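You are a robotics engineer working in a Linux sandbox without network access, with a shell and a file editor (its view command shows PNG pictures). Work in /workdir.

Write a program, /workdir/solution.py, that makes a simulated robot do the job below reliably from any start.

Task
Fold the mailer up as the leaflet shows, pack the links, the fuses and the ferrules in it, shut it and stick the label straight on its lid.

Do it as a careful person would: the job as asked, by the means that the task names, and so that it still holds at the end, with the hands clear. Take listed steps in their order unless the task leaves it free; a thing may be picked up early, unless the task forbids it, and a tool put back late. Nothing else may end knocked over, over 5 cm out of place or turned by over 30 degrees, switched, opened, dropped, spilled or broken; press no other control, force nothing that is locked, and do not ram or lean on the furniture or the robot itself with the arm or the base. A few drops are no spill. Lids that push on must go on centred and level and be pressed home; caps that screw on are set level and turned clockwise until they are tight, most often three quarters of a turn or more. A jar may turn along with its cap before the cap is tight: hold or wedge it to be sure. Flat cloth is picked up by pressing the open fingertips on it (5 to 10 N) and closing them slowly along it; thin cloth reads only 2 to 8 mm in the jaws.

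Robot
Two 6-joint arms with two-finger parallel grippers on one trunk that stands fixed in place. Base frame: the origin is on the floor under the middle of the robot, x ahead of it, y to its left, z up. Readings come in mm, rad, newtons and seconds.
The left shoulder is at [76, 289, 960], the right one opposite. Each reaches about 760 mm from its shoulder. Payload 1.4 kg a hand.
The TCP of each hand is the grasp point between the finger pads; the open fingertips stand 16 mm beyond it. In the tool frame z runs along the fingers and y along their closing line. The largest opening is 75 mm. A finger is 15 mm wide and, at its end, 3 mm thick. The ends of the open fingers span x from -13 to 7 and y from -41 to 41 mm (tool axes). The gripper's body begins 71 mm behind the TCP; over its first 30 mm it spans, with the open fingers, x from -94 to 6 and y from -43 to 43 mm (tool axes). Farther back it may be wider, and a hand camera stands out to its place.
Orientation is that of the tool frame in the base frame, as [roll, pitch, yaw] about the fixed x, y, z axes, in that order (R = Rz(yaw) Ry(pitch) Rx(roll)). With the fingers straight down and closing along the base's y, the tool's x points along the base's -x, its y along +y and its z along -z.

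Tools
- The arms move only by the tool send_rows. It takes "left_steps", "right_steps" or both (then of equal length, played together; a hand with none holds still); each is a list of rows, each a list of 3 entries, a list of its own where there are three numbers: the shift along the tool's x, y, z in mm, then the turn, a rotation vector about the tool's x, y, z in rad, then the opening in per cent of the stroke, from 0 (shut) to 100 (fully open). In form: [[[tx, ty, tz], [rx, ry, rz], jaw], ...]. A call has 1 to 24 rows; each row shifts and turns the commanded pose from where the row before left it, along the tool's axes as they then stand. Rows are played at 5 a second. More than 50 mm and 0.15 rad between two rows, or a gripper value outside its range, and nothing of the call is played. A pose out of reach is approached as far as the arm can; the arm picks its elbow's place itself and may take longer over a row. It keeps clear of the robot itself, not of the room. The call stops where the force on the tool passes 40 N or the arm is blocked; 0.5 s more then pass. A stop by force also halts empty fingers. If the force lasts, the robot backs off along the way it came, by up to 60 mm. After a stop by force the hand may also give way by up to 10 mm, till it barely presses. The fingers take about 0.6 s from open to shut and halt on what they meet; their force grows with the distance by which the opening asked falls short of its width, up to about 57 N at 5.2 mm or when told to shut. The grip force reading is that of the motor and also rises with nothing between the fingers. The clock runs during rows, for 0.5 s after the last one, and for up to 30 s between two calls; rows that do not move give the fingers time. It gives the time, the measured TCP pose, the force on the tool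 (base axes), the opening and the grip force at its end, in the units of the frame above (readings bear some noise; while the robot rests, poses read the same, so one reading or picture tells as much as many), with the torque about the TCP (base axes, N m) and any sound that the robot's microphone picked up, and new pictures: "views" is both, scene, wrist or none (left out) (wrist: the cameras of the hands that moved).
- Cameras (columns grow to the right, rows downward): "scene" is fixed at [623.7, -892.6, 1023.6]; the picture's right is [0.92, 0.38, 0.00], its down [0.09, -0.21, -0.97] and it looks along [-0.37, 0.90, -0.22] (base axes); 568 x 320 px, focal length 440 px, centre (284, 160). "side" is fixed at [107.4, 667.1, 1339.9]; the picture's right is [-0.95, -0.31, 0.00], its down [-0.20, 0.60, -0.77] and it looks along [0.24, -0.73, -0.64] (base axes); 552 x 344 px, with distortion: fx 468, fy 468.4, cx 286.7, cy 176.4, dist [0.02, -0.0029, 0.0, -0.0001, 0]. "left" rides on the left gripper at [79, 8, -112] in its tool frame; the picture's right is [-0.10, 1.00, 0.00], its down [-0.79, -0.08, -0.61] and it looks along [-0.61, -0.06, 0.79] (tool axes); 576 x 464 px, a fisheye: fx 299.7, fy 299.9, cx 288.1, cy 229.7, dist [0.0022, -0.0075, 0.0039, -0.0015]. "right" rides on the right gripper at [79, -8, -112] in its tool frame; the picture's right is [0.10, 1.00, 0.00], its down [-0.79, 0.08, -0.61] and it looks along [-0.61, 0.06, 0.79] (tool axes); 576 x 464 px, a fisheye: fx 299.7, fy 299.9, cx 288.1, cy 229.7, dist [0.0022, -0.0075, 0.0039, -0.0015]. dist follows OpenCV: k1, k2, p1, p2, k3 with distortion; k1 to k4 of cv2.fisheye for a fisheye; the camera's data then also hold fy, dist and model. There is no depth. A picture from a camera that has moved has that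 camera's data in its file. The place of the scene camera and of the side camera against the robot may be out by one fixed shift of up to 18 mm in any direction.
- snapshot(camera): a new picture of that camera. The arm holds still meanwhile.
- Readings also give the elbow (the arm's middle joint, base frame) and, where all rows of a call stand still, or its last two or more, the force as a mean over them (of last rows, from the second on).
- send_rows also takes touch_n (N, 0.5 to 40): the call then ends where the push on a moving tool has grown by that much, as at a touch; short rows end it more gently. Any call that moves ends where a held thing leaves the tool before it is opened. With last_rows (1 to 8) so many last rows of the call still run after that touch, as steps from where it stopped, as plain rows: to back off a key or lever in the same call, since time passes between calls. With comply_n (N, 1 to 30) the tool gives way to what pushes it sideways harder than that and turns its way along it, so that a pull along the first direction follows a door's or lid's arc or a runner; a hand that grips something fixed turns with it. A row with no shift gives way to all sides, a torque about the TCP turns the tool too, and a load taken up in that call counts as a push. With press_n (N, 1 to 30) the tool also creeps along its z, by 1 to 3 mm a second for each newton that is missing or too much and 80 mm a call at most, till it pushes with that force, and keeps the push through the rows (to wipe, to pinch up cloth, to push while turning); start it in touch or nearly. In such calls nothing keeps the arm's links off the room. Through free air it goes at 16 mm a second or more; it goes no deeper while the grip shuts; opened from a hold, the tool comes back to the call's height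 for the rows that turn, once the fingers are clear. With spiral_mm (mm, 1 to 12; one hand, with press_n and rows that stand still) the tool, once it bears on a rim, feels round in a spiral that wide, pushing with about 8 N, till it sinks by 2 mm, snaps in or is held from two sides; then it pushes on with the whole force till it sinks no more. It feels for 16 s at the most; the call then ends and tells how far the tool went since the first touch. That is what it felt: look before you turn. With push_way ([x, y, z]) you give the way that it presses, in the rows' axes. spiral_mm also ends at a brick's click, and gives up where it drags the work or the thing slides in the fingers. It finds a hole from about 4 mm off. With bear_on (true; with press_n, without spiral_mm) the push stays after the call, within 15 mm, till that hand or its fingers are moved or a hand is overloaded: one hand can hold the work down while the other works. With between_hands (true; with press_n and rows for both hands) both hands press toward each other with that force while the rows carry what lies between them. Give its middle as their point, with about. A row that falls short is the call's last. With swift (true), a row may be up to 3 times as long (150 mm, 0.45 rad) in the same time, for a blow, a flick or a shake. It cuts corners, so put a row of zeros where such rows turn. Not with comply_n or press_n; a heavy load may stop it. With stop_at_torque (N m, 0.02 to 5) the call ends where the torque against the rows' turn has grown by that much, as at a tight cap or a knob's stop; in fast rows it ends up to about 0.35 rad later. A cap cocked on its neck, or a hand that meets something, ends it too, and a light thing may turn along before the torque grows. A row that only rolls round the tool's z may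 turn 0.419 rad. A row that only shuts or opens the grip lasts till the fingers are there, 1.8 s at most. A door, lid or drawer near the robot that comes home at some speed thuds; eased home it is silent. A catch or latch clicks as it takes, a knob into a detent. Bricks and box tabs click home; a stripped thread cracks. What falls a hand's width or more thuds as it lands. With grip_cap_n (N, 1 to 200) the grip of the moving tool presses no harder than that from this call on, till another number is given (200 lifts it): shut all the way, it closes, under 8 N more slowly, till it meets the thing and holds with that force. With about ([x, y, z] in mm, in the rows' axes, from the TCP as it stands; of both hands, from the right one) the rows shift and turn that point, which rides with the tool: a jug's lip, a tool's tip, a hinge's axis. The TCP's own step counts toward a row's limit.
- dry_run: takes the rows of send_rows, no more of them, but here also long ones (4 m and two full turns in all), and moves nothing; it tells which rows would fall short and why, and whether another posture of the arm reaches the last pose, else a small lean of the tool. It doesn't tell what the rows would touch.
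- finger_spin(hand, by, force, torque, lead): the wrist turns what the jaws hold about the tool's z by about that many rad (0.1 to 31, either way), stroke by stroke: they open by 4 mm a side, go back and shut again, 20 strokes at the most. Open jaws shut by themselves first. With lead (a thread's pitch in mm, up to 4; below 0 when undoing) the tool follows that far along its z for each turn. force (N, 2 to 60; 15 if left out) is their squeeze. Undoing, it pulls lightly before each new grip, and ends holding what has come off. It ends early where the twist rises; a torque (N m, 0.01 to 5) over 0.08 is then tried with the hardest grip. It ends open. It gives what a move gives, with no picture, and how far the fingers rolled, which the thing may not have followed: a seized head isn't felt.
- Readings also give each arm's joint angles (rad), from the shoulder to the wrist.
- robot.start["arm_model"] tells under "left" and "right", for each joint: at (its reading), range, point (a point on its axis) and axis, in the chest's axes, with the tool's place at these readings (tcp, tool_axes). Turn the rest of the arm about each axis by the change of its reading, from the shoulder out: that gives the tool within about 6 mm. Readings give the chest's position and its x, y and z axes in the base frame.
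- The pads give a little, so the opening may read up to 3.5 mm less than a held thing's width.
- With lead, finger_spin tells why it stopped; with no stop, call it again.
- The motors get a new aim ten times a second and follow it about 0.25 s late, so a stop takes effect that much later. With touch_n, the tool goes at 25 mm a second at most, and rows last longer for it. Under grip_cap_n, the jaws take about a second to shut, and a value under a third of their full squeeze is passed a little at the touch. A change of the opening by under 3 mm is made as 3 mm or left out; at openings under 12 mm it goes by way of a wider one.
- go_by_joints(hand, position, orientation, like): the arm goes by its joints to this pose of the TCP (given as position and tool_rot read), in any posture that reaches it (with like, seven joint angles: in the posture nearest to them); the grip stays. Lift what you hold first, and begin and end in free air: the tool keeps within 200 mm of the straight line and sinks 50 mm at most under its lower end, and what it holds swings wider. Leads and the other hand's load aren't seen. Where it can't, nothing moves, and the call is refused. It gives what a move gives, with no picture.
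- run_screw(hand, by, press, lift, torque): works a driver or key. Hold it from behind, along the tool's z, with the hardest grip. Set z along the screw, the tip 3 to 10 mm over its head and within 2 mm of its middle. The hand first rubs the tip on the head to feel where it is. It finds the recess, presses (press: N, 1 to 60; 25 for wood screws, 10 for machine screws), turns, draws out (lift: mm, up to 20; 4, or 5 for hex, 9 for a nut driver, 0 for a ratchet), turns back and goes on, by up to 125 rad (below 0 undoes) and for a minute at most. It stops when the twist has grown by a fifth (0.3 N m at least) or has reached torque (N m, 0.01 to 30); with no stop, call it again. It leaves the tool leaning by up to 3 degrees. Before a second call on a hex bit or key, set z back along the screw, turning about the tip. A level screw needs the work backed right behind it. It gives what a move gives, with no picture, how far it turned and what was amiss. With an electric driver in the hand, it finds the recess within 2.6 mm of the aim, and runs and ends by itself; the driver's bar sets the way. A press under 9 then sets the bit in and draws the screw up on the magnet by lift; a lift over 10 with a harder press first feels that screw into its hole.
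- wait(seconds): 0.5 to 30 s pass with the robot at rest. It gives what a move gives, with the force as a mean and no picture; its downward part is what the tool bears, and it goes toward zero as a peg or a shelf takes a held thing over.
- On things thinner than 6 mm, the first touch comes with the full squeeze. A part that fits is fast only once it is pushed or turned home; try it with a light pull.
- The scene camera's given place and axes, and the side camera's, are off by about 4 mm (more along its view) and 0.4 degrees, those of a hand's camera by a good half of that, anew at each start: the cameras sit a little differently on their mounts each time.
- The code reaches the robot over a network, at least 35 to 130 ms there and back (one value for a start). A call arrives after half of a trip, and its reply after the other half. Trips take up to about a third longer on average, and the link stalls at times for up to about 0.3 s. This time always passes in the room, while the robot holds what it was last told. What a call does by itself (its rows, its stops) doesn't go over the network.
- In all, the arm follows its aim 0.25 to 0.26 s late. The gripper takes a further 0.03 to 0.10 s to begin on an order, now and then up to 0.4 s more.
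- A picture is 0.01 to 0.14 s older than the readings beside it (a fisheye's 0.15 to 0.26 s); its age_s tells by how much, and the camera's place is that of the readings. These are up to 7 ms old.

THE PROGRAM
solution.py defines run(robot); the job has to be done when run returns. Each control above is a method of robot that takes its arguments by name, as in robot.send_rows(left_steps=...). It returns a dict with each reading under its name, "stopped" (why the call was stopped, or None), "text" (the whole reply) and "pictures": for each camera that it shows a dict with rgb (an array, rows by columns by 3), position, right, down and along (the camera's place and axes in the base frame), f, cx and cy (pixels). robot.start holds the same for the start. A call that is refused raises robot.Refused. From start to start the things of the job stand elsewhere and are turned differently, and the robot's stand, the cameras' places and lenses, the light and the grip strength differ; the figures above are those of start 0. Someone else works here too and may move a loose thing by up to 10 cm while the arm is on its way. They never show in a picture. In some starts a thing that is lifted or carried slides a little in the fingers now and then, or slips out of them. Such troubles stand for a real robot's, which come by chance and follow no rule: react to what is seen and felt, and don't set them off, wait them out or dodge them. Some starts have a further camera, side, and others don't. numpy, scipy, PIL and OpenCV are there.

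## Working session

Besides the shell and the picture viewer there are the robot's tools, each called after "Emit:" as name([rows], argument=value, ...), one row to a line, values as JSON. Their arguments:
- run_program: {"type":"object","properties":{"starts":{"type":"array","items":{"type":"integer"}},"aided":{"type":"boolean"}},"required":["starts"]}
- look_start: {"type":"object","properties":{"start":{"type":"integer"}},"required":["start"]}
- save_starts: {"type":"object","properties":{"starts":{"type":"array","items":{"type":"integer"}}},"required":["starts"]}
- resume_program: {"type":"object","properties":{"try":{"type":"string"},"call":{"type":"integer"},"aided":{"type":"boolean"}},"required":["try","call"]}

Start 0 reads:
clock: 0.0
left_position: [322.1, 85.1, 938.2]
left_tool_rot: [-3.131, 0.004, 3.138]
left_force: [-0.6, 0.1, -0.2]
left_moment: [0.0, 0.05, 0.01]
left_gripper_width: 74.9
left_grasp_force: 0.0
left_joint angles: [0.609, 0.393, 0.0, 1.518, 1.222, 1.564, 0.606]
left_elbow: [159.0, 230.9, 1204.1]
right_position: [241.2, -491.4, 984.7]
right_tool_rot: [3.142, 0.007, 3.137]
right_force: [0.0, -0.8, 0.5]
right_moment: [-0.02, -0.01, 0.04]
right_gripper_width: 74.9
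right_grasp_force: 0.1
right_joint angles: [-0.707, 0.086, 0.0, 1.717, 1.333, 1.567, -0.702]
right_elbow: [92.0, -328.1, 1223.2]
chest position: [0.1, -0.1, 960.2]
chest axes: [[1.0, 0.0, 0.0], [0.0, 1.0, 0.0], [0.0, 0.0, 1.0]]
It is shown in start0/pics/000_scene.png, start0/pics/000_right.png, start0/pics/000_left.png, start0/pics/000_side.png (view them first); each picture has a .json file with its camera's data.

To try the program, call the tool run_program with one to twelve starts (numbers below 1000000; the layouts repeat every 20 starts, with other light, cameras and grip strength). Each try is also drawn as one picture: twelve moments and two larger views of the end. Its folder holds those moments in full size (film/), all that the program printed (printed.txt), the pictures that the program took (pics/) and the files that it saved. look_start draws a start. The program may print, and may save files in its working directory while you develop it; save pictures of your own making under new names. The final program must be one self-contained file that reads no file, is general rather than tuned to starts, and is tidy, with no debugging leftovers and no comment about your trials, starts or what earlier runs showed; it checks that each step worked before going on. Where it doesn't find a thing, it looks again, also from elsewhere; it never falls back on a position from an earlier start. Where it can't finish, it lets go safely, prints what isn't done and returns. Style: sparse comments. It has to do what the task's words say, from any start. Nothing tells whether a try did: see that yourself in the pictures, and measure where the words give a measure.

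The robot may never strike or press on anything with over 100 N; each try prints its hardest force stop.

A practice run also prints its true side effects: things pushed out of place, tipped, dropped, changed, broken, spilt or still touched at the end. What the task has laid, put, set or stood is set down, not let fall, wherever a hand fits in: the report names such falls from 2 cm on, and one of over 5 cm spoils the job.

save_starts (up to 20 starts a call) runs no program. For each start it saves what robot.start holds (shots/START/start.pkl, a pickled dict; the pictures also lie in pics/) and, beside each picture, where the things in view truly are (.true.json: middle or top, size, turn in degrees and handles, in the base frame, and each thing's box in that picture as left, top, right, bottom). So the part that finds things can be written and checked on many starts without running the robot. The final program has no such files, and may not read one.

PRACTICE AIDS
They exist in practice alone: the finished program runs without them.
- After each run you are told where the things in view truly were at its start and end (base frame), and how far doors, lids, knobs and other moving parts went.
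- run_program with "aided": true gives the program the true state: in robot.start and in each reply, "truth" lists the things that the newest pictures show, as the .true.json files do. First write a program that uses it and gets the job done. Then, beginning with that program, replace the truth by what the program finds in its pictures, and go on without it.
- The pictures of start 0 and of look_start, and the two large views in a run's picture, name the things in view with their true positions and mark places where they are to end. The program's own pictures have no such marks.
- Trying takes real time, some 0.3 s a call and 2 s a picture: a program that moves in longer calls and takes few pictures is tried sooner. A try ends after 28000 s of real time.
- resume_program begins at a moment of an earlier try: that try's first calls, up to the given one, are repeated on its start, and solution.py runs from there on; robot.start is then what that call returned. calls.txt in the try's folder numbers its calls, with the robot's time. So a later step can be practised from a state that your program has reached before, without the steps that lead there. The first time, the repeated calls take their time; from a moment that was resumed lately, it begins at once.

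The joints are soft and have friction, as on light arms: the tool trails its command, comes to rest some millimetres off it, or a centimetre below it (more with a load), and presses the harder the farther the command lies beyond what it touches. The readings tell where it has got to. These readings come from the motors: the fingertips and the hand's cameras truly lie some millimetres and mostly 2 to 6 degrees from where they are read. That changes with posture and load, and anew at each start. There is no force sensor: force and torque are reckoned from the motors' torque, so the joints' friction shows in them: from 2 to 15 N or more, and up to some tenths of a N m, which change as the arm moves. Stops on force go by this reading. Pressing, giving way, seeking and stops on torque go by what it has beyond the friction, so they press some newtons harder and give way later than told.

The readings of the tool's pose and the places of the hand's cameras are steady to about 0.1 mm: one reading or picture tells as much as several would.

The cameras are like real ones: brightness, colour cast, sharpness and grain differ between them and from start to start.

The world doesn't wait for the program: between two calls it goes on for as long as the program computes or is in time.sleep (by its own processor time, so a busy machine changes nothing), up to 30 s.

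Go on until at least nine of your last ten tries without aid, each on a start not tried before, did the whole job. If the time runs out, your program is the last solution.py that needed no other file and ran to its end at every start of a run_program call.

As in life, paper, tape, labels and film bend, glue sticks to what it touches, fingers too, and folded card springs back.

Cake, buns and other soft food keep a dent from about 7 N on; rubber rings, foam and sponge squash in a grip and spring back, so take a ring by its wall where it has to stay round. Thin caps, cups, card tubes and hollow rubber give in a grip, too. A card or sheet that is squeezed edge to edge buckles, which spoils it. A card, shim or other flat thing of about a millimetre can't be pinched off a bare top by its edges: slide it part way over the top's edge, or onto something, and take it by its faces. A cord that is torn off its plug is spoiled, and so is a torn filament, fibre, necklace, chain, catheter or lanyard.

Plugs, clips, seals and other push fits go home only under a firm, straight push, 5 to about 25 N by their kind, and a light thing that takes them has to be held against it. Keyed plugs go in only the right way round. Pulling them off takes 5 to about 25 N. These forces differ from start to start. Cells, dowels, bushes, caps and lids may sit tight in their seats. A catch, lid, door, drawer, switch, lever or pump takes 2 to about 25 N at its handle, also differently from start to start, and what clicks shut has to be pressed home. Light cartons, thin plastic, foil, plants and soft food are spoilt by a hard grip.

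```bash
cd /workdir; ls -laR . | head -50; cat start0/pics/*.json; nproc; free -g; python3 -c "import cv2, scipy, numpy; print(cv2.__version__, scipy.__version__, numpy.__version__)"
```

```text
.:
total 16
drwxr-xr-x  4 agent agent 4096 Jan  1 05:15 .
drwxr-xr-x 22 root  root  4096 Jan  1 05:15 ..
drwxr-xr-x  2 agent agent 4096 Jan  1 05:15 pics
drwxr-xr-x  3 agent agent 4096 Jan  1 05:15 start0

./pics:
total 8
drwxr-xr-x 2 agent agent 4096 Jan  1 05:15 .
drwxr-xr-x 4 agent agent 4096 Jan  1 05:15 ..

./start0:
total 12
drwxr-xr-x 3 agent agent 4096 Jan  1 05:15 .
drwxr-xr-x 4 agent agent 4096 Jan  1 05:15 ..
drwxr-xr-x 2 agent agent 4096 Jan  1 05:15 pics

./start0/pics:
total 1384
drwxr-xr-x 2 agent agent   4096 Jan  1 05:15 .
drwxr-xr-x 3 agent agent   4096 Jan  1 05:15 ..
-rw-r--r-- 1 agent agent    273 Jan  1  1970 000_left.json
-rw-r--r-- 1 agent agent 419894 Jan  1  1970 000_left.png
-rw-r--r-- 1 agent agent    275 Jan  1  1970 000_right.json
-rw-r--r-- 1 agent agent 425961 Jan  1  1970 000_right.png
-rw-r--r-- 1 agent agent    195 Jan  1  1970 000_scene.json
-rw-r--r-- 1 agent agent 246296 Jan  1  1970 000_scene.png
-rw-r--r-- 1 agent agent    271 Jan  1  1970 000_side.json
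-rw-r--r-- 1 agent agent 294412 Jan  1  1970 000_side.png
{"position": [241.9, 94.5, 1049.4], "right": [0.0996, 0.995, -0.0094], "down": [0.7846, -0.0728, 0.6157], "along": [0.6119, -0.0686, -0.7879], "f": 299.7, "cx": 288.1, "cy": 229.7, "fy": 299.9, "dist": [0.0022, -0.0075, 0.0039, -0.0015], "model": "fisheye", "age_s": 0.172}{"position": [160.6, -499.2, 1095.8], "right": [-0.0933, 0.9956, -0.0006], "down": [0.7829, 0.0738, 0.6178], "along": [0.6152, 0.0571, -0.7863], "f": 299.7, "cx": 288.1, "cy": 229.7, "fy": 299.9, "dist": [0.0022, -0.0075, 0.0039, -0.0015], "model": "fisheye", "age_s": 0.178}{"position": [623.7, -892.6, 1023.6], "right": [0.9235, 0.3835, 0.0], "down": [0.0853, -0.2054, -0.975], "along": [-0.3739, 0.9004, -0.2224], "f": 439.6, "cx": 284.0, "cy": 160.0, "age_s": 0.094}{"position": [107.4, 667.1, 1339.9], "right": [-0.9493, -0.3145, 0.0], "down": [-0.2001, 0.6038, -0.7716], "along": [0.2427, -0.7324, -0.6361], "f": 468.0, "cx": 286.7, "cy": 176.4, "fy": 468.4, "dist": [0.02, -0.0029, 0.0, -0.0001, 0], "model": "radial", "age_s": 0.115}2
               total        used        free      shared  buff/cache   available
Mem:               3           0           3           0           0           3
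Swap:              0           0           0
4.12.0 1.16.1 2.3.5
```

View /workdir/start0/pics/000_scene.png

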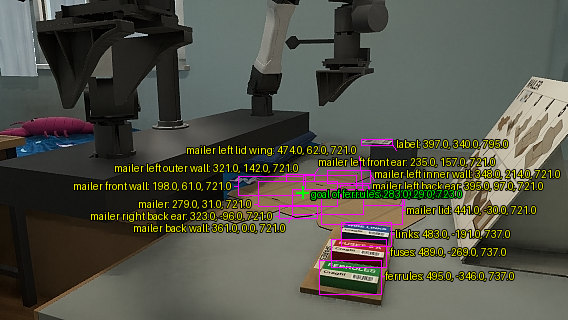

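View /workdir/start0/pics/000_right.png

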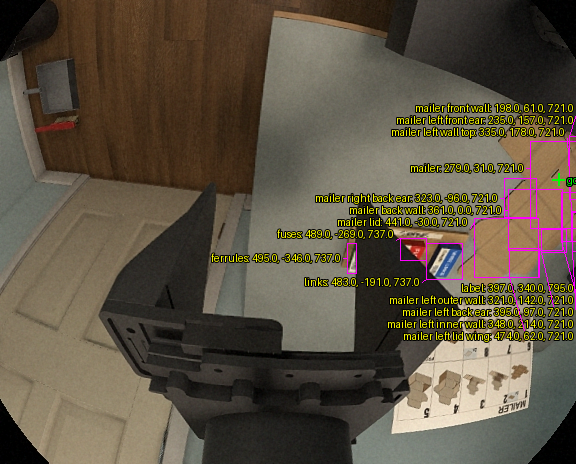

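View /workdir/start0/pics/000_left.png

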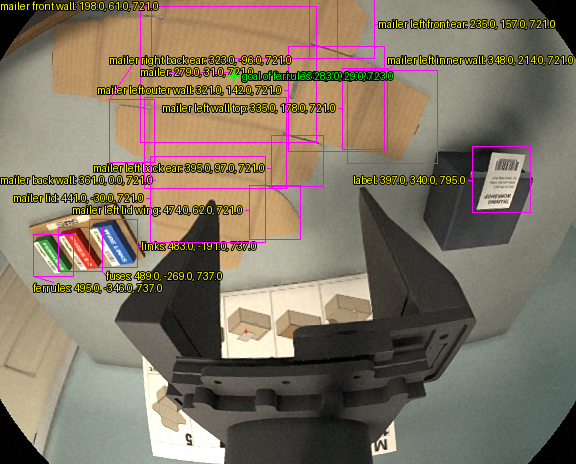

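View /workdir/start0/pics/000_side.png

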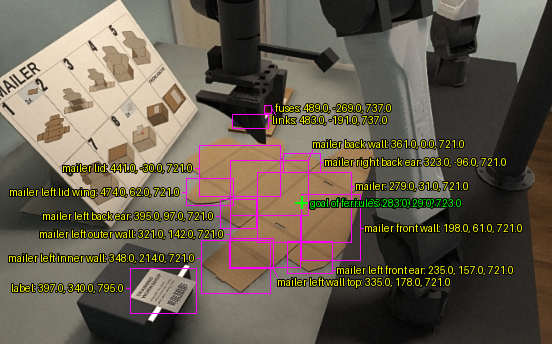

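Emit:
save_starts(starts=[0,1,2,3,4,5,6,7,8,9,10,11,12,13,14,15,16,17,18,19])

```text
shots/0: start.pkl, pics/000_scene.true.json, pics/000_right.true.json, pics/000_left.true.json, pics/000_side.true.json
shots/1: start.pkl, pics/000_scene.true.json, pics/000_right.true.json, pics/000_left.true.json, pics/000_side.true.json
shots/2: start.pkl, pics/000_scene.true.json, pics/000_right.true.json, pics/000_left.true.json, pics/000_side.true.json
shots/3: start.pkl, pics/000_scene.true.json, pics/000_right.true.json, pics/000_left.true.json, pics/000_side.true.json
shots/4: start.pkl, pics/000_scene.true.json, pics/000_right.true.json, pics/000_left.true.json, pics/000_side.true.json
shots/5: start.pkl, pics/000_scene.true.json, pics/000_right.true.json, pics/000_left.true.json, pics/000_side.true.json
shots/6: start.pkl, pics/000_scene.true.json, pics/000_right.true.json, pics/000_left.true.json, pics/000_side.true.json
shots/7: start.pkl, pics/000_scene.true.json, pics/000_right.true.json, pics/000_left.true.json, pics/000_side.true.json
shots/8: start.pkl, pics/000_scene.true.json, pics/000_right.true.json, pics/000_left.true.json, pics/000_side.true.json
shots/9: start.pkl, pics/000_scene.true.json, pics/000_right.true.json, pics/000_left.true.json, pics/000_side.true.json
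shots/10: start.pkl, pics/000_scene.true.json, pics/000_right.true.json, pics/000_left.true.json, pics/000_side.true.json
shots/11: start.pkl, pics/000_scene.true.json, pics/000_right.true.json, pics/000_left.true.json, pics/000_side.true.json
shots/12: start.pkl, pics/000_scene.true.json, pics/000_right.true.json, pics/000_left.true.json, pics/000_side.true.json
shots/13: start.pkl, pics/000_scene.true.json, pics/000_right.true.json, pics/000_left.true.json, pics/000_side.true.json
shots/14: start.pkl, pics/000_scene.true.json, pics/000_right.true.json, pics/000_left.true.json, pics/000_side.true.json
shots/15: start.pkl, pics/000_scene.true.json, pics/000_right.true.json, pics/000_left.true.json, pics/000_side.true.json
shots/16: start.pkl, pics/000_scene.true.json, pics/000_right.true.json, pics/000_left.true.json, pics/000_side.true.json
shots/17: start.pkl, pics/000_scene.true.json, pics/000_right.true.json, pics/000_left.true.json, pics/000_side.true.json
shots/18: start.pkl, pics/000_scene.true.json, pics/000_right.true.json, pics/000_left.true.json, pics/000_side.true.json
shots/19: start.pkl, pics/000_scene.true.json, pics/000_right.true.json, pics/000_left.true.json, pics/000_side.true.json
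```

```bash
cd /workdir; ls -la shots/0 shots/0/pics; for f in shots/0/pics/*.true.json; do echo $f; cat $f; echo; done; python3 -c "
import pickle
d=pickle.load(open('shots/0/start.pkl','rb'))
for k,v in d.items():
    if k!='pictures': print(k, v)
print({k:list(v) for k,v in d['pictures'].items()})
"
```

```text
shots/0:
total 2676
drwxr-xr-x  3 agent agent    4096 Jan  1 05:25 .
drwxr-xr-x 22 agent agent    4096 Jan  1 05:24 ..
drwxr-xr-x  2 agent agent    4096 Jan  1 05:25 pics
-rw-r--r--  1 agent agent 2723852 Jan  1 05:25 start.pkl

shots/0/pics:
total 1388
drwxr-xr-x 2 agent agent   4096 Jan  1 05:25 .
drwxr-xr-x 3 agent agent   4096 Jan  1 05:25 ..
-rw-r--r-- 1 agent agent    273 Jan  1  1970 000_left.json
-rw-r--r-- 1 agent agent 421296 Jan  1  1970 000_left.png
-rw-r--r-- 1 agent agent   3216 Jan  1  1970 000_left.true.json
-rw-r--r-- 1 agent agent    275 Jan  1  1970 000_right.json
-rw-r--r-- 1 agent agent 428173 Jan  1  1970 000_right.png
-rw-r--r-- 1 agent agent   3229 Jan  1  1970 000_right.true.json
-rw-r--r-- 1 agent agent    195 Jan  1  1970 000_scene.json
-rw-r--r-- 1 agent agent 238828 Jan  1  1970 000_scene.png
-rw-r--r-- 1 agent agent   3200 Jan  1  1970 000_scene.true.json
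-rw-r--r-- 1 agent agent    271 Jan  1  1970 000_side.json
-rw-r--r-- 1 agent agent 282635 Jan  1  1970 000_side.png
-rw-r--r-- 1 agent agent   3200 Jan  1  1970 000_side.true.json
shots/0/pics/000_left.true.json
{"time_s": 0.0, "things": [{"name": "mailer", "centre": [279.0, 31.0, 721.0], "size": [166.0, 103.0, 3.0], "yaw": -111.0, "tilt": 0, "foot_top_z": [720.0, 723.0], "box": [140, 6, 316, 142]}, {"name": "links", "centre": [483.0, -191.0, 737.0], "size": [76.0, 46.0, 16.0], "yaw": 5.0, "tilt": 0, "foot_top_z": [729.0, 745.0], "box": [89, 219, 137, 267]}, {"name": "mailer inside", "top": [283.0, 29.0, 723.0], "size": [122.0, 76.0], "yaw": -111.0}, {"name": "fuses", "centre": [489.0, -269.0, 737.0], "size": [76.0, 46.0, 16.0], "yaw": 5.0, "tilt": 0, "foot_top_z": [729.0, 745.0], "box": [58, 227, 102, 271]}, {"name": "ferrules", "centre": [495.0, -346.0, 737.0], "size": [76.0, 46.0, 16.0], "yaw": 5.0, "tilt": 0, "foot_top_z": [729.0, 745.0], "box": [33, 234, 73, 276]}, {"name": "label", "centre": [397.0, 340.0, 795.0], "size": [55.0, 75.0, 0.0], "yaw": -91.0, "tilt": 0, "foot_top_z": [795.0, 796.0], "box": [472, 146, 530, 212]}, {"name": "mailer left outer wall", "centre": [321.0, 142.0, 721.0], "moves": "turns", "axis": [0.94, -0.35, 0.0], "pivot": [309.0, 109.0, 721.0], "now": -0.0, "shut_open": [90.0, 0.0], "box": [288, 46, 384, 151]}, {"name": "mailer left back ear", "centre": [395.0, 97.0, 721.0], "handles": [[398.0, 114.0, 721.0]], "moves": "turns", "axis": [0.94, -0.35, 0.0], "pivot": [390.0, 74.0, 721.0], "now": 0.0, "shut_open": [90.0, 0.0], "box": [271, 135, 323, 186]}, {"name": "mailer left wall top", "centre": [335.0, 178.0, 721.0], "moves": "turns", "axis": [0.94, -0.35, 0.0], "pivot": [334.0, 175.0, 721.0], "now": -0.0, "shut_open": [90.0, 0.0], "box": [342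, 68, 387, 149]}, {"name": "mailer back wall", "centre": [361.0, 0.0, 721.0], "moves": "turns", "axis": [-0.35, -0.94, 0.0], "pivot": [327.0, 12.0, 721.0], "now": -0.0, "shut_open": [90.0, 0.0], "box": [144, 97, 286, 188]}, {"name": "mailer left front ear", "centre": [235.0, 157.0, 721.0], "handles": [[245.0, 171.0, 721.0]], "moves": "turns", "axis": [0.94, -0.35, 0.0], "pivot": [225.0, 136.0, 721.0], "now": -0.0, "shut_open": [90.0, 0.0], "box": [309, -14, 374, 58]}, {"name": "mailer left inner wall", "centre": [348.0, 214.0, 721.0], "handles": [[358.0, 239.0, 721.0]], "moves": "turns", "axis": [0.94, -0.35, 0.0], "pivot": [336.0, 181.0, 721.0], "now": -0.0, "shut_open": [90.0, 0.0], "box": [347, 70, 437, 163]}, {"name": "mailer front wall", "centre": [198.0, 61.0, 721.0], "moves": "turns", "axis": [0.35, 0.94, 0.0], "pivot": [231.0, 49.0, 721.0], "now": 0.0, "shut_open": [90.0, 0.0], "box": [151, -48, 337, 58]}, {"name": "mailer left lid wing", "centre": [474.0, 62.0, 721.0], "handles": [[493.0, 85.0, 721.0]], "moves": "turns", "axis": [0.94, -0.35, 0.0], "pivot": [464.0, 38.0, 721.0], "now": 0.0, "shut_open": [90.0, 0.0], "box": [249, 185, 300, 239]}, {"name": "mailer lid", "centre": [441.0, -30.0, 721.0], "moves": "turns", "axis": [-0.35, -0.94, 0.0], "pivot": [394.0, -13.0, 721.0], "now": -0.0, "shut_open": [90.0, 0.0], "box": [150, 156, 265, 242]}, {"name": "mailer right back ear", "centre": [323.0, -96.0, 721.0], "handles": [[314.0, -110.0, 721.0]], "moves": "turns", "axis": [-0.94, 0.35, 0.0], "pivot": [333.0, -75.0, 721.0], "now": 0.0, "shut_open": [90.0, 0.0], "box": [109, 99, 154, 162]}]}
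shots/0/pics/000_right.true.json
{"time_s": 0.0, "things": [{"name": "mailer", "centre": [279.0, 31.0, 721.0], "size": [166.0, 103.0, 3.0], "yaw": -111.0, "tilt": 0, "foot_top_z": [720.0, 723.0], "box": [530, 141, 594, 228]}, {"name": "links", "centre": [483.0, -191.0, 737.0], "size": [76.0, 46.0, 16.0], "yaw": 5.0, "tilt": 0, "foot_top_z": [729.0, 745.0], "box": [426, 243, 462, 279]}, {"name": "mailer inside", "top": [283.0, 29.0, 723.0], "size": [122.0, 76.0], "yaw": -111.0}, {"name": "fuses", "centre": [489.0, -269.0, 737.0], "size": [76.0, 46.0, 16.0], "yaw": 5.0, "tilt": 0, "foot_top_z": [729.0, 745.0], "box": [400, 238, 426, 260]}, {"name": "ferrules", "centre": [495.0, -346.0, 737.0], "size": [76.0, 46.0, 16.0], "yaw": 5.0, "tilt": 0, "foot_top_z": [729.0, 745.0], "box": [347, 243, 356, 273]}, {"name": "label", "centre": [397.0, 340.0, 795.0], "size": [55.0, 75.0, 0.0], "yaw": -91.0, "tilt": 0, "foot_top_z": [795.0, 796.0], "box": [597, 261, 622, 286]}, {"name": "mailer left outer wall", "centre": [321.0, 142.0, 721.0], "moves": "turns", "axis": [0.94, -0.35, 0.0], "pivot": [309.0, 109.0, 721.0], "now": -0.0, "shut_open": [90.0, 0.0], "box": [561, 192, 600, 241]}, {"name": "mailer left back ear", "centre": [395.0, 97.0, 721.0], "handles": [[398.0, 114.0, 721.0]], "moves": "turns", "axis": [0.94, -0.35, 0.0], "pivot": [390.0, 74.0, 721.0], "now": 0.0, "shut_open": [90.0, 0.0], "box": [541, 229, 566, 252]}, {"name": "mailer left wall top", "centre": [335.0, 178.0, 721.0], "moves": "turns", "axis": [0.94, -0.35, 0.0], "pivot": [334.0, 175.0, 721.0], "now": -0.0, "shut_open": [90.0, 0.0], "box": [571, 211, 599, 241]}, {"name": "mailer back wall", "centre": [361.0, 0.0, 721.0], "moves": "turns", "axis": [-0.35, -0.94, 0.0], "pivot": [327.0, 12.0, 721.0], "now": -0.0, "shut_open":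 [90.0, 0.0], "box": [508, 189, 562, 250]}, {"name": "mailer left front ear", "centre": [235.0, 157.0, 721.0], "handles": [[245.0, 171.0, 721.0]], "moves": "turns", "axis": [0.94, -0.35, 0.0], "pivot": [225.0, 136.0, 721.0], "now": -0.0, "shut_open": [90.0, 0.0], "box": [591, 169, 614, 206]}, {"name": "mailer left inner wall", "centre": [348.0, 214.0, 721.0], "handles": [[358.0, 239.0, 721.0]], "moves": "turns", "axis": [0.94, -0.35, 0.0], "pivot": [336.0, 181.0, 721.0], "now": -0.0, "shut_open": [90.0, 0.0], "box": [572, 212, 603, 251]}, {"name": "mailer front wall", "centre": [198.0, 61.0, 721.0], "moves": "turns", "axis": [0.35, 0.94, 0.0], "pivot": [231.0, 49.0, 721.0], "now": 0.0, "shut_open": [90.0, 0.0], "box": [569, 136, 614, 199]}, {"name": "mailer left lid wing", "centre": [474.0, 62.0, 721.0], "handles": [[493.0, 85.0, 721.0]], "moves": "turns", "axis": [0.94, -0.35, 0.0], "pivot": [464.0, 38.0, 721.0], "now": 0.0, "shut_open": [90.0, 0.0], "box": [509, 248, 539, 277]}, {"name": "mailer lid", "centre": [441.0, -30.0, 721.0], "moves": "turns", "axis": [-0.35, -0.94, 0.0], "pivot": [394.0, -13.0, 721.0], "now": -0.0, "shut_open": [90.0, 0.0], "box": [474, 218, 538, 277]}, {"name": "mailer right back ear", "centre": [323.0, -96.0, 721.0], "handles": [[314.0, -110.0, 721.0]], "moves": "turns", "axis": [-0.94, 0.35, 0.0], "pivot": [333.0, -75.0, 721.0], "now": 0.0, "shut_open": [90.0, 0.0], "box": [504, 178, 536, 217]}]}
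shots/0/pics/000_scene.true.json
{"time_s": 0.0, "things": [{"name": "mailer", "centre": [279.0, 31.0, 721.0], "size": [166.0, 103.0, 3.0], "yaw": -111.0, "tilt": 0, "foot_top_z": [720.0, 723.0], "box": [258, 181, 337, 206]}, {"name": "links", "centre": [483.0, -191.0, 737.0], "size": [76.0, 46.0, 16.0], "yaw": 5.0, "tilt": 0, "foot_top_z": [729.0, 745.0], "box": [341, 222, 391, 246]}, {"name": "mailer inside", "top": [283.0, 29.0, 723.0], "size": [122.0, 76.0], "yaw": -111.0}, {"name": "fuses", "centre": [489.0, -269.0, 737.0], "size": [76.0, 46.0, 16.0], "yaw": 5.0, "tilt": 0, "foot_top_z": [729.0, 745.0], "box": [331, 239, 386, 267]}, {"name": "ferrules", "centre": [495.0, -346.0, 737.0], "size": [76.0, 46.0, 16.0], "yaw": 5.0, "tilt": 0, "foot_top_z": [729.0, 745.0], "box": [319, 260, 381, 294]}, {"name": "label", "centre": [397.0, 340.0, 795.0], "size": [55.0, 75.0, 0.0], "yaw": -91.0, "tilt": 0, "foot_top_z": [795.0, 796.0], "box": [361, 139, 392, 145]}, {"name": "mailer left outer wall", "centre": [321.0, 142.0, 721.0], "moves": "turns", "axis": [0.94, -0.35, 0.0], "pivot": [309.0, 109.0, 721.0], "now": -0.0, "shut_open": [90.0, 0.0], "box": [305, 175, 356, 189]}, {"name": "mailer left back ear", "centre": [395.0, 97.0, 721.0], "handles": [[398.0, 114.0, 721.0]], "moves": "turns", "axis": [0.94, -0.35, 0.0], "pivot": [390.0, 74.0, 721.0], "now": 0.0, "shut_open": [90.0, 0.0], "box": [340, 185, 368, 195]}, {"name": "mailer left wall top", "centre": [335.0, 178.0, 721.0], "moves": "turns", "axis": [0.94, -0.35, 0.0], "pivot": [334.0, 175.0, 721.0], "now": -0.0, "shut_open": [90.0, 0.0]}, {"name": "mailer back wall", "centre": [361.0, 0.0, 721.0], "moves": "turns", "axis": [-0.35, -0.94, 0.0], "pivot": [327.0, 12.0, 721.0], "now": -0.0, "shut_open": [90.0, 0.0], "box":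 [292, 189, 363, 214]}, {"name": "mailer left front ear", "centre": [235.0, 157.0, 721.0], "handles": [[245.0, 171.0, 721.0]], "moves": "turns", "axis": [0.94, -0.35, 0.0], "pivot": [225.0, 136.0, 721.0], "now": -0.0, "shut_open": [90.0, 0.0], "box": [286, 174, 314, 181]}, {"name": "mailer left inner wall", "centre": [348.0, 214.0, 721.0], "handles": [[358.0, 239.0, 721.0]], "moves": "turns", "axis": [0.94, -0.35, 0.0], "pivot": [336.0, 181.0, 721.0], "now": -0.0, "shut_open": [90.0, 0.0], "box": [327, 170, 370, 183]}, {"name": "mailer front wall", "centre": [198.0, 61.0, 721.0], "moves": "turns", "axis": [0.35, 0.94, 0.0], "pivot": [231.0, 49.0, 721.0], "now": 0.0, "shut_open": [90.0, 0.0], "box": [238, 176, 303, 195]}, {"name": "mailer left lid wing", "centre": [474.0, 62.0, 721.0], "handles": [[493.0, 85.0, 721.0]], "moves": "turns", "axis": [0.94, -0.35, 0.0], "pivot": [464.0, 38.0, 721.0], "now": 0.0, "shut_open": [90.0, 0.0], "box": [363, 194, 404, 205]}, {"name": "mailer lid", "centre": [441.0, -30.0, 721.0], "moves": "turns", "axis": [-0.35, -0.94, 0.0], "pivot": [394.0, -13.0, 721.0], "now": -0.0, "shut_open": [90.0, 0.0], "box": [321, 196, 402, 224]}, {"name": "mailer right back ear", "centre": [323.0, -96.0, 721.0], "handles": [[314.0, -110.0, 721.0]], "moves": "turns", "axis": [-0.94, 0.35, 0.0], "pivot": [333.0, -75.0, 721.0], "now": 0.0, "shut_open": [90.0, 0.0], "box": [279, 205, 317, 218]}]}
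shots/0/pics/000_side.true.json
{"time_s": 0.0, "things": [{"name": "mailer", "centre": [279.0, 31.0, 721.0], "size": [166.0, 103.0, 3.0], "yaw": -111.0, "tilt": 0, "foot_top_z": [720.0, 723.0], "box": [257, 172, 351, 242]}, {"name": "links", "centre": [483.0, -191.0, 737.0], "size": [76.0, 46.0, 16.0], "yaw": 5.0, "tilt": 0, "foot_top_z": [729.0, 745.0], "box": [232, 114, 268, 128]}, {"name": "mailer inside", "top": [283.0, 29.0, 723.0], "size": [122.0, 76.0], "yaw": -111.0}, {"name": "fuses", "centre": [489.0, -269.0, 737.0], "size": [76.0, 46.0, 16.0], "yaw": 5.0, "tilt": 0, "foot_top_z": [729.0, 745.0], "box": [264, 105, 271, 113]}, {"name": "ferrules", "centre": [495.0, -346.0, 737.0], "size": [76.0, 46.0, 16.0], "yaw": 5.0, "tilt": 0, "foot_top_z": [729.0, 745.0]}, {"name": "label", "centre": [397.0, 340.0, 795.0], "size": [55.0, 75.0, 0.0], "yaw": -91.0, "tilt": 0, "foot_top_z": [795.0, 796.0], "box": [130, 268, 196, 313]}, {"name": "mailer left outer wall", "centre": [321.0, 142.0, 721.0], "moves": "turns", "axis": [0.94, -0.35, 0.0], "pivot": [309.0, 109.0, 721.0], "now": -0.0, "shut_open": [90.0, 0.0], "box": [230, 215, 300, 267]}, {"name": "mailer left back ear", "centre": [395.0, 97.0, 721.0], "handles": [[398.0, 114.0, 721.0]], "moves": "turns", "axis": [0.94, -0.35, 0.0], "pivot": [390.0, 74.0, 721.0], "now": 0.0, "shut_open": [90.0, 0.0], "box": [220, 199, 256, 228]}, {"name": "mailer left wall top", "centre": [335.0, 178.0, 721.0], "moves": "turns", "axis": [0.94, -0.35, 0.0], "pivot": [334.0, 175.0, 721.0], "now": -0.0, "shut_open": [90.0, 0.0], "box": [229, 238, 273, 268]}, {"name": "mailer back wall", "centre": [361.0, 0.0, 721.0], "moves": "turns", "axis": [-0.35, -0.94, 0.0], "pivot": [327.0, 12.0, 721.0], "now": -0.0, "shut_open": [90.0, 0.0], "box":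 [230, 160, 308, 215]}, {"name": "mailer left front ear", "centre": [235.0, 157.0, 721.0], "handles": [[245.0, 171.0, 721.0]], "moves": "turns", "axis": [0.94, -0.35, 0.0], "pivot": [225.0, 136.0, 721.0], "now": -0.0, "shut_open": [90.0, 0.0], "box": [287, 241, 332, 273]}, {"name": "mailer left inner wall", "centre": [348.0, 214.0, 721.0], "handles": [[358.0, 239.0, 721.0]], "moves": "turns", "axis": [0.94, -0.35, 0.0], "pivot": [336.0, 181.0, 721.0], "now": -0.0, "shut_open": [90.0, 0.0], "box": [201, 240, 270, 293]}, {"name": "mailer front wall", "centre": [198.0, 61.0, 721.0], "moves": "turns", "axis": [0.35, 0.94, 0.0], "pivot": [231.0, 49.0, 721.0], "now": 0.0, "shut_open": [90.0, 0.0], "box": [301, 194, 360, 260]}, {"name": "mailer left lid wing", "centre": [474.0, 62.0, 721.0], "handles": [[493.0, 85.0, 721.0]], "moves": "turns", "axis": [0.94, -0.35, 0.0], "pivot": [464.0, 38.0, 721.0], "now": 0.0, "shut_open": [90.0, 0.0], "box": [186, 178, 233, 205]}, {"name": "mailer lid", "centre": [441.0, -30.0, 721.0], "moves": "turns", "axis": [-0.35, -0.94, 0.0], "pivot": [394.0, -13.0, 721.0], "now": -0.0, "shut_open": [90.0, 0.0], "box": [199, 145, 280, 196]}, {"name": "mailer right back ear", "centre": [323.0, -96.0, 721.0], "handles": [[314.0, -110.0, 721.0]], "moves": "turns", "axis": [-0.94, 0.35, 0.0], "pivot": [333.0, -75.0, 721.0], "now": 0.0, "shut_open": [90.0, 0.0], "box": [283, 153, 320, 172]}]}
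stopped None
text clock: 0.0
left_position: [322.1, 85.1, 938.2]
left_tool_rot: [-3.131, 0.004, 3.138]
left_force: [-0.6, 0.1, -0.2]
left_moment: [0.0, 0.05, 0.01]
left_gripper_width: 74.9
left_grasp_force: 0.0
left_joint angles: [0.609, 0.393, 0.0, 1.518, 1.222, 1.564, 0.606]
left_elbow: [159.0, 230.9, 1204.1]
right_position: [241.2, -491.4, 984.7]
right_tool_rot: [3.142, 0.007, 3.137]
right_force: [0.0, -0.8, 0.5]
right_moment: [-0.02, -0.01, 0.04]
right_gripper_width: 74.9
right_grasp_force: 0.1
right_joint angles: [-0.707, 0.086, 0.0, 1.717, 1.333, 1.567, -0.702]
right_elbow: [92.0, -328.1, 1223.2]
chest position: [0.1, -0.1, 960.2]
chest axes: [[1.0, 0.0, 0.0], [0.0, 1.0, 0.0], [0.0, 0.0, 1.0]]
clock 0.0
left_position [322.1, 85.1, 938.2]
left_tool_rot [-3.131, 0.004, 3.138]
left_force [-0.6, 0.1, -0.2]
left_moment [0.0, 0.05, 0.01]
left_gripper_width 74.9
left_grasp_force 0.0
left_joint angles [0.609, 0.393, 0.0, 1.518, 1.222, 1.564, 0.606]
left_elbow [159.0, 230.9, 1204.1]
right_position [241.2, -491.4, 984.7]
right_tool_rot [3.142, 0.007, 3.137]
right_force [0.0, -0.8, 0.5]
right_moment [-0.02, -0.01, 0.04]
right_gripper_width 74.9
right_grasp_force 0.1
right_joint angles [-0.707, 0.086, 0.0, 1.717, 1.333, 1.567, -0.702]
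right_elbow [92.0, -328.1, 1223.2]
chest position [0.1, -0.1, 960.2]
chest axes [[1.0, 0.0, 0.0], [0.0, 1.0, 0.0], [0.0, 0.0, 1.0]]
arm_model {'left': {'at': [0.60912, 0.39322, 0.0, 1.51861, 1.22156, 1.56416, 0.60598], 'range': [[-2.58309, 3.01942], [-1.53589, 2.05949], [0.0, 0.0], [0.03491, 3.05433], [-1.53589, 1.53589], [0.03491, 3.10669], [-2.05949, 2.05949]], 'point': [[60.0, 300.0, -40.9], [76.4, 288.5, 0.0], [76.4, 288.5, 0.0], [159.4, 230.6, 243.8], [365.2, 87.0, 218.4], [398.1, 64.1, 144.8], [365.8, 86.4, 109.1]], 'axis': [[0.0, 0.0, -1.0], [0.5722, 0.8201, 0.0], [0.0, 0.0, 0.0], [0.5722, 0.8201, 0.0], [0.5722, 0.8201, 0.0], [0.8201, -0.5722, 0.0081], [-0.0029, 0.0101, 0.9999]], 'slides': [False, False, False, False, False, False, False], 'tcp': [322.2, 85.2, -22.0], 'tool_axes': [[-1.0, 0.0032, -0.0029], [0.0033, 0.9999, -0.0101], [0.0029, -0.0101, -0.9999]]}, 'right': {'at': [-0.70773, 0.085, 0.0, 1.71793, 1.33396, 1.56643, -0.7025], 'range': [[-2.58309, 3.01942], [-1.53589, 2.05949], [0.0, 0.0], [0.03491, 3.05433], [-1.53589, 1.53589], [0.03491, 3.10669], [-2.05949, 2.05949]], 'point': [[60.0, -300.0, -40.9], [75.2, -313.0, 0.0], [75.2, -313.0, 0.0], [92.2, -327.5, 263.0], [283.9, -491.5, 265.1], [314.2, -517.5, 191.3], [284.4, -491.8, 155.8]], 'axis': [[0.0, 0.0, 1.0], [0.6501, 0.7598, 0.0], [0.0, 0.0, 0.0], [0.6501, 0.7598, 0.0], [0.6501, 0.7598, 0.0], [-0.7598, 0.6501, -0.0048], [0.0064, 0.0002, -1.0]], 'slides': [False, False, False, False, False, False, False], 'tcp': [241.2, -491.5, 24.5], 'tool_axes': [[-1.0, 0.0052, -0.0064], [0.0052, 1.0, 0.0002], [0.0064, 0.0002, -1.0]]}}
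{'scene': ['position', 'right', 'down', 'along', 'f', 'cx', 'cy', 'age_s', 'rgb'], 'right': ['position', 'right', 'down', 'along', 'f', 'cx', 'cy', 'fy', 'dist', 'model', 'age_s', 'rgb'], 'left': ['position', 'right', 'down', 'along', 'f', 'cx', 'cy', 'fy', 'dist', 'model', 'age_s', 'rgb'], 'side': ['position', 'right', 'down', 'along', 'f', 'cx', 'cy', 'fy', 'dist', 'model', 'age_s', 'rgb']}
```

```bash
cd /workdir; mkdir -p v; python3 -c "
import pickle, json, numpy as np, cv2
ims={}
for s in range(20):
    d=pickle.load(open(f'shots/{s}/start.pkl','rb'))
    t={x['name']:x for x in json.load(open(f'shots/{s}/pics/000_scene.true.json'))['things']}
    print(s, list(d['pictures']), d['left_position'], d['right_position'], d['chest position'])
    for n in ['mailer','mailer inside','links','fuses','ferrules','label']:
        if n in t: print('   ',n,t[n].get('centre',t[n].get('top')),t[n]['size'],t[n]['yaw'])
    for c in d['pictures']: ims.setdefault(c,[]).append(d['pictures'][c]['rgb'][:,:,::-1])
for c,l in ims.items():
    print(c,[i.shape for i in l][:3])
    l=[cv2.resize(i,(l[0].shape[1],l[0].shape[0])) for i in l]
    for k in range(0,len(l),10):
        ll=l[k:k+10]
        while len(ll)<12: ll.append(np.zeros_like(l[0]))
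        cv2.imwrite(f'v/m_{c}_{k}.png',np.vstack([np.hstack(ll[i:i+3]) for i in range(0,12,3)]))
"
```

```text
0 ['scene', 'right', 'left', 'side'] [322.1, 85.1, 938.2] [241.2, -491.4, 984.7] [0.1, -0.1, 960.2]
    mailer [279.0, 31.0, 721.0] [166.0, 103.0, 3.0] -111.0
    mailer inside [283.0, 29.0, 723.0] [122.0, 76.0] -111.0
    links [483.0, -191.0, 737.0] [76.0, 46.0, 16.0] 5.0
    fuses [489.0, -269.0, 737.0] [76.0, 46.0, 16.0] 5.0
    ferrules [495.0, -346.0, 737.0] [76.0, 46.0, 16.0] 5.0
    label [397.0, 340.0, 795.0] [55.0, 75.0, 0.0] -91.0
1 ['scene', 'right', 'left', 'side'] [271.7, 36.6, 937.7] [311.2, -238.6, 1013.2] [0.2, 0.1, 960.1]
    mailer [307.0, -41.0, 721.0] [166.0, 103.0, 3.0] -77.0
    mailer inside [311.0, -40.0, 723.0] [122.0, 76.0] -77.0
    links [493.0, -207.0, 737.0] [76.0, 46.0, 16.0] -4.0
    fuses [488.0, -284.0, 737.0] [76.0, 46.0, 16.0] -4.0
    ferrules [482.0, -362.0, 737.0] [76.0, 46.0, 16.0] -4.0
    label [393.0, 342.0, 795.0] [55.0, 75.0, 0.0] -90.0
2 ['scene', 'right', 'left', 'side'] [270.9, 37.7, 990.7] [369.2, -294.1, 936.9] [-0.1, 0.1, 960.2]
    mailer [270.0, -45.0, 721.0] [166.0, 103.0, 3.0] -112.0
    mailer inside [273.0, -46.0, 723.0] [122.0, 76.0] -112.0
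    links [463.0, -273.0, 737.0] [76.0, 46.0, 16.0] 3.0
    fuses [467.0, -351.0, 737.0] [76.0, 46.0, 16.0] 3.0
    ferrules [470.0, -429.0, 737.0] [76.0, 46.0, 16.0] 3.0
    label [396.0, 298.0, 795.0] [55.0, 75.0, 0.0] -91.0
3 ['scene', 'right', 'left', 'side'] [316.4, 103.2, 976.8] [246.4, -481.7, 988.5] [-0.1, -0.0, 959.9]
    mailer [246.0, 37.0, 721.0] [166.0, 103.0, 3.0] -104.0
    mailer inside [250.0, 36.0, 723.0] [122.0, 76.0] -104.0
    links [511.0, -176.0, 737.0] [76.0, 46.0, 16.0] -8.0
    fuses [501.0, -253.0, 737.0] [76.0, 46.0, 16.0] -8.0
    ferrules [490.0, -331.0, 737.0] [76.0, 46.0, 16.0] -8.0
    label [377.0, 401.0, 795.0] [55.0, 75.0, 0.0] -88.0
4 ['scene', 'right', 'left', 'side'] [301.8, 145.6, 995.9] [328.1, -532.7, 936.4] [-0.1, 0.0, 960.2]
    mailer [412.0, 105.0, 721.0] [166.0, 103.0, 3.0] -65.0
    mailer inside [416.0, 107.0, 723.0] [122.0, 76.0] -65.0
    links [583.0, -169.0, 737.0] [76.0, 46.0, 16.0] -5.0
    fuses [576.0, -247.0, 737.0] [76.0, 46.0, 16.0] -5.0
    ferrules [569.0, -324.0, 737.0] [76.0, 46.0, 16.0] -5.0
    label [474.0, 366.0, 795.0] [55.0, 75.0, 0.0] -89.0
5 ['scene', 'right', 'left', 'side'] [265.4, 61.9, 975.1] [249.4, -482.6, 972.3] [0.1, -0.1, 960.1]
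    mailer [351.0, 0.0, 721.0] [166.0, 103.0, 3.0] -80.0
    mailer inside [355.0, 1.0, 723.0] [122.0, 76.0] -80.0
    links [543.0, -144.0, 737.0] [76.0, 46.0, 16.0] -4.0
    fuses [537.0, -222.0, 737.0] [76.0, 46.0, 16.0] -4.0
    ferrules [531.0, -300.0, 737.0] [76.0, 46.0, 16.0] -4.0
    label [442.0, 405.0, 795.0] [55.0, 75.0, 0.0] -91.0
6 ['scene', 'right', 'left', 'side'] [345.2, 189.8, 937.3] [266.6, -458.9, 986.2] [-0.2, -0.0, 960.1]
    mailer [301.0, 89.0, 721.0] [166.0, 103.0, 3.0] -88.0
    mailer inside [305.0, 89.0, 723.0] [122.0, 76.0] -88.0
    links [503.0, -129.0, 737.0] [76.0, 46.0, 16.0] -11.0
    fuses [489.0, -206.0, 737.0] [76.0, 46.0, 16.0] -11.0
    ferrules [475.0, -282.0, 737.0] [76.0, 46.0, 16.0] -11.0
    label [403.0, 416.0, 795.0] [55.0, 75.0, 0.0] -91.0
7 ['scene', 'right', 'left', 'side'] [370.3, 456.5, 936.9] [218.6, -505.9, 1014.4] [-0.1, 0.0, 960.1]
    mailer [414.0, -27.0, 721.0] [166.0, 103.0, 3.0] -95.0
    mailer inside [418.0, -27.0, 723.0] [122.0, 76.0] -95.0
    links [561.0, -272.0, 737.0] [76.0, 46.0, 16.0] 0.0
    fuses [561.0, -350.0, 737.0] [76.0, 46.0, 16.0] 0.0
    ferrules [561.0, -428.0, 737.0] [76.0, 46.0, 16.0] 0.0
    label [486.0, 326.0, 795.0] [55.0, 75.0, 0.0] -89.0
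8 ['scene', 'right', 'left', 'side'] [270.3, 45.7, 937.6] [268.8, -580.2, 937.6] [0.0, 0.1, 960.1]
    mailer [301.0, 21.0, 721.0] [166.0, 103.0, 3.0] -89.0
    mailer inside [305.0, 21.0, 723.0] [122.0, 76.0] -89.0
    links [514.0, -378.0, 737.0] [76.0, 46.0, 16.0] -96.0
    fuses [436.0, -370.0, 737.0] [76.0, 46.0, 16.0] -96.0
    ferrules [358.0, -362.0, 737.0] [76.0, 46.0, 16.0] -96.0
    label [445.0, 427.0, 795.0] [55.0, 75.0, 0.0] -92.0
9 ['scene', 'right', 'left', 'side'] [270.3, 42.8, 937.4] [214.1, -511.5, 985.9] [0.1, -0.3, 960.0]
    mailer [366.0, -40.0, 721.0] [166.0, 103.0, 3.0] -69.0
    mailer inside [370.0, -39.0, 723.0] [122.0, 76.0] -69.0
    links [618.0, -279.0, 737.0] [76.0, 46.0, 16.0] -8.0
    fuses [607.0, -356.0, 737.0] [76.0, 46.0, 16.0] -8.0
    ferrules [595.0, -434.0, 737.0] [76.0, 46.0, 16.0] -8.0
    label [498.0, 264.0, 795.0] [55.0, 75.0, 0.0] -92.0
10 ['scene', 'right', 'left', 'side'] [323.2, 82.2, 938.1] [235.4, -487.2, 1019.2] [-0.0, -0.1, 959.9]
    mailer [333.0, 52.0, 721.0] [166.0, 103.0, 3.0] -58.0
    mailer inside [336.0, 54.0, 723.0] [122.0, 76.0] -58.0
    links [489.0, -227.0, 737.0] [76.0, 46.0, 16.0] 0.0
    fuses [489.0, -305.0, 737.0] [76.0, 46.0, 16.0] 0.0
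    ferrules [488.0, -383.0, 737.0] [76.0, 46.0, 16.0] 0.0
    label [377.0, 363.0, 795.0] [55.0, 75.0, 0.0] -90.0
11 ['scene', 'right', 'left', 'side'] [274.0, 13.0, 938.2] [327.0, -219.6, 964.1] [-0.0, 0.1, 960.2]
    mailer [290.0, -90.0, 721.0] [166.0, 103.0, 3.0] -73.0
    mailer inside [294.0, -89.0, 723.0] [122.0, 76.0] -73.0
    links [505.0, -209.0, 737.0] [76.0, 46.0, 16.0] -1.0
    fuses [503.0, -286.0, 737.0] [76.0, 46.0, 16.0] -1.0
    ferrules [501.0, -364.0, 737.0] [76.0, 46.0, 16.0] -1.0
    label [378.0, 376.0, 795.0] [55.0, 75.0, 0.0] -90.0
12 ['scene', 'right', 'left', 'side'] [364.9, 150.5, 937.9] [320.7, -537.5, 932.5] [0.1, 0.1, 959.9]
    mailer [424.0, 65.0, 721.0] [166.0, 103.0, 3.0] -107.0
    mailer inside [428.0, 64.0, 723.0] [122.0, 76.0] -107.0
    links [577.0, -173.0, 737.0] [76.0, 46.0, 16.0] -4.0
    fuses [572.0, -251.0, 737.0] [76.0, 46.0, 16.0] -4.0
    ferrules [567.0, -329.0, 737.0] [76.0, 46.0, 16.0] -4.0
    label [494.0, 417.0, 795.0] [55.0, 75.0, 0.0] -90.0
13 ['scene', 'right', 'left', 'side'] [255.8, 93.8, 999.5] [240.1, -487.0, 1017.0] [0.1, 0.0, 960.2]
    mailer [317.0, -21.0, 721.0] [166.0, 103.0, 3.0] -68.0
    mailer inside [321.0, -20.0, 723.0] [122.0, 76.0] -68.0
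    links [535.0, -149.0, 737.0] [76.0, 46.0, 16.0] -1.0
    fuses [533.0, -227.0, 737.0] [76.0, 46.0, 16.0] -1.0
    ferrules [532.0, -305.0, 737.0] [76.0, 46.0, 16.0] -1.0
    label [433.0, 360.0, 795.0] [55.0, 75.0, 0.0] -88.0
14 ['scene', 'right', 'left', 'side'] [316.9, 95.7, 936.6] [327.7, -218.5, 994.2] [-0.1, -0.1, 960.1]
    mailer [377.0, -18.0, 721.0] [166.0, 103.0, 3.0] -79.0
    mailer inside [381.0, -17.0, 723.0] [122.0, 76.0] -79.0
    links [598.0, -155.0, 737.0] [76.0, 46.0, 16.0] -5.0
    fuses [591.0, -233.0, 737.0] [76.0, 46.0, 16.0] -5.0
    ferrules [584.0, -310.0, 737.0] [76.0, 46.0, 16.0] -5.0
    label [485.0, 410.0, 795.0] [55.0, 75.0, 0.0] -91.0
15 ['scene', 'right', 'left', 'side'] [262.8, 70.0, 990.8] [351.2, -245.8, 967.8] [-0.1, 0.0, 960.1]
    mailer [354.0, -14.0, 721.0] [166.0, 103.0, 3.0] -70.0
    mailer inside [358.0, -13.0, 723.0] [122.0, 76.0] -70.0
    links [528.0, -247.0, 737.0] [76.0, 46.0, 16.0] 12.0
    fuses [544.0, -324.0, 737.0] [76.0, 46.0, 16.0] 12.0
    ferrules [560.0, -400.0, 737.0] [76.0, 46.0, 16.0] 12.0
    label [451.0, 272.0, 795.0] [55.0, 75.0, 0.0] -90.0
16 ['scene', 'right', 'left', 'side'] [319.6, 93.8, 938.1] [303.4, -551.9, 938.7] [-0.0, -0.0, 960.2]
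    mailer [324.0, 10.0, 721.0] [166.0, 103.0, 3.0] -87.0
    mailer inside [328.0, 10.0, 723.0] [122.0, 76.0] -87.0
    links [565.0, -179.0, 737.0] [76.0, 46.0, 16.0] -4.0
    fuses [560.0, -257.0, 737.0] [76.0, 46.0, 16.0] -4.0
    ferrules [554.0, -334.0, 737.0] [76.0, 46.0, 16.0] -4.0
    label [441.0, 424.0, 795.0] [55.0, 75.0, 0.0] -91.0
17 ['scene', 'right', 'left', 'side'] [316.4, 102.4, 974.8] [311.0, -544.9, 938.8] [0.0, 0.2, 960.0]
    mailer [381.0, 100.0, 721.0] [166.0, 103.0, 3.0] -63.0
    mailer inside [385.0, 102.0, 723.0] [122.0, 76.0] -63.0
    links [594.0, -335.0, 737.0] [76.0, 46.0, 16.0] -93.0
    fuses [517.0, -331.0, 737.0] [76.0, 46.0, 16.0] -93.0
    ferrules [439.0, -327.0, 737.0] [76.0, 46.0, 16.0] -93.0
    label [446.0, 469.0, 795.0] [55.0, 75.0, 0.0] -91.0
18 ['scene', 'right', 'left', 'side'] [324.4, 79.6, 937.8] [305.3, -249.3, 936.6] [-0.2, 0.0, 960.1]
    mailer [373.0, -69.0, 721.0] [166.0, 103.0, 3.0] -83.0
    mailer inside [377.0, -69.0, 723.0] [122.0, 76.0] -83.0
    links [608.0, -224.0, 737.0] [76.0, 46.0, 16.0] 0.0
    fuses [608.0, -302.0, 737.0] [76.0, 46.0, 16.0] 0.0
    ferrules [608.0, -380.0, 737.0] [76.0, 46.0, 16.0] 0.0
    label [484.0, 376.0, 795.0] [55.0, 75.0, 0.0] -91.0
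19 ['scene', 'right', 'left', 'side'] [316.4, 101.6, 962.4] [346.2, -189.2, 937.2] [-0.1, -0.1, 960.0]
    mailer [256.0, 53.0, 721.0] [166.0, 103.0, 3.0] -61.0
    mailer inside [260.0, 55.0, 723.0] [122.0, 76.0] -61.0
    links [487.0, -166.0, 737.0] [76.0, 46.0, 16.0] -3.0
    fuses [483.0, -244.0, 737.0] [76.0, 46.0, 16.0] -3.0
    ferrules [480.0, -322.0, 737.0] [76.0, 46.0, 16.0] -3.0
    label [385.0, 390.0, 795.0] [55.0, 75.0, 0.0] -89.0
scene [(320, 568, 3), (320, 568, 3), (320, 568, 3)]
right [(464, 576, 3), (464, 576, 3), (464, 576, 3)]
left [(464, 576, 3), (464, 576, 3), (464, 576, 3)]
side [(344, 552, 3), (344, 552, 3), (344, 552, 3)]
```

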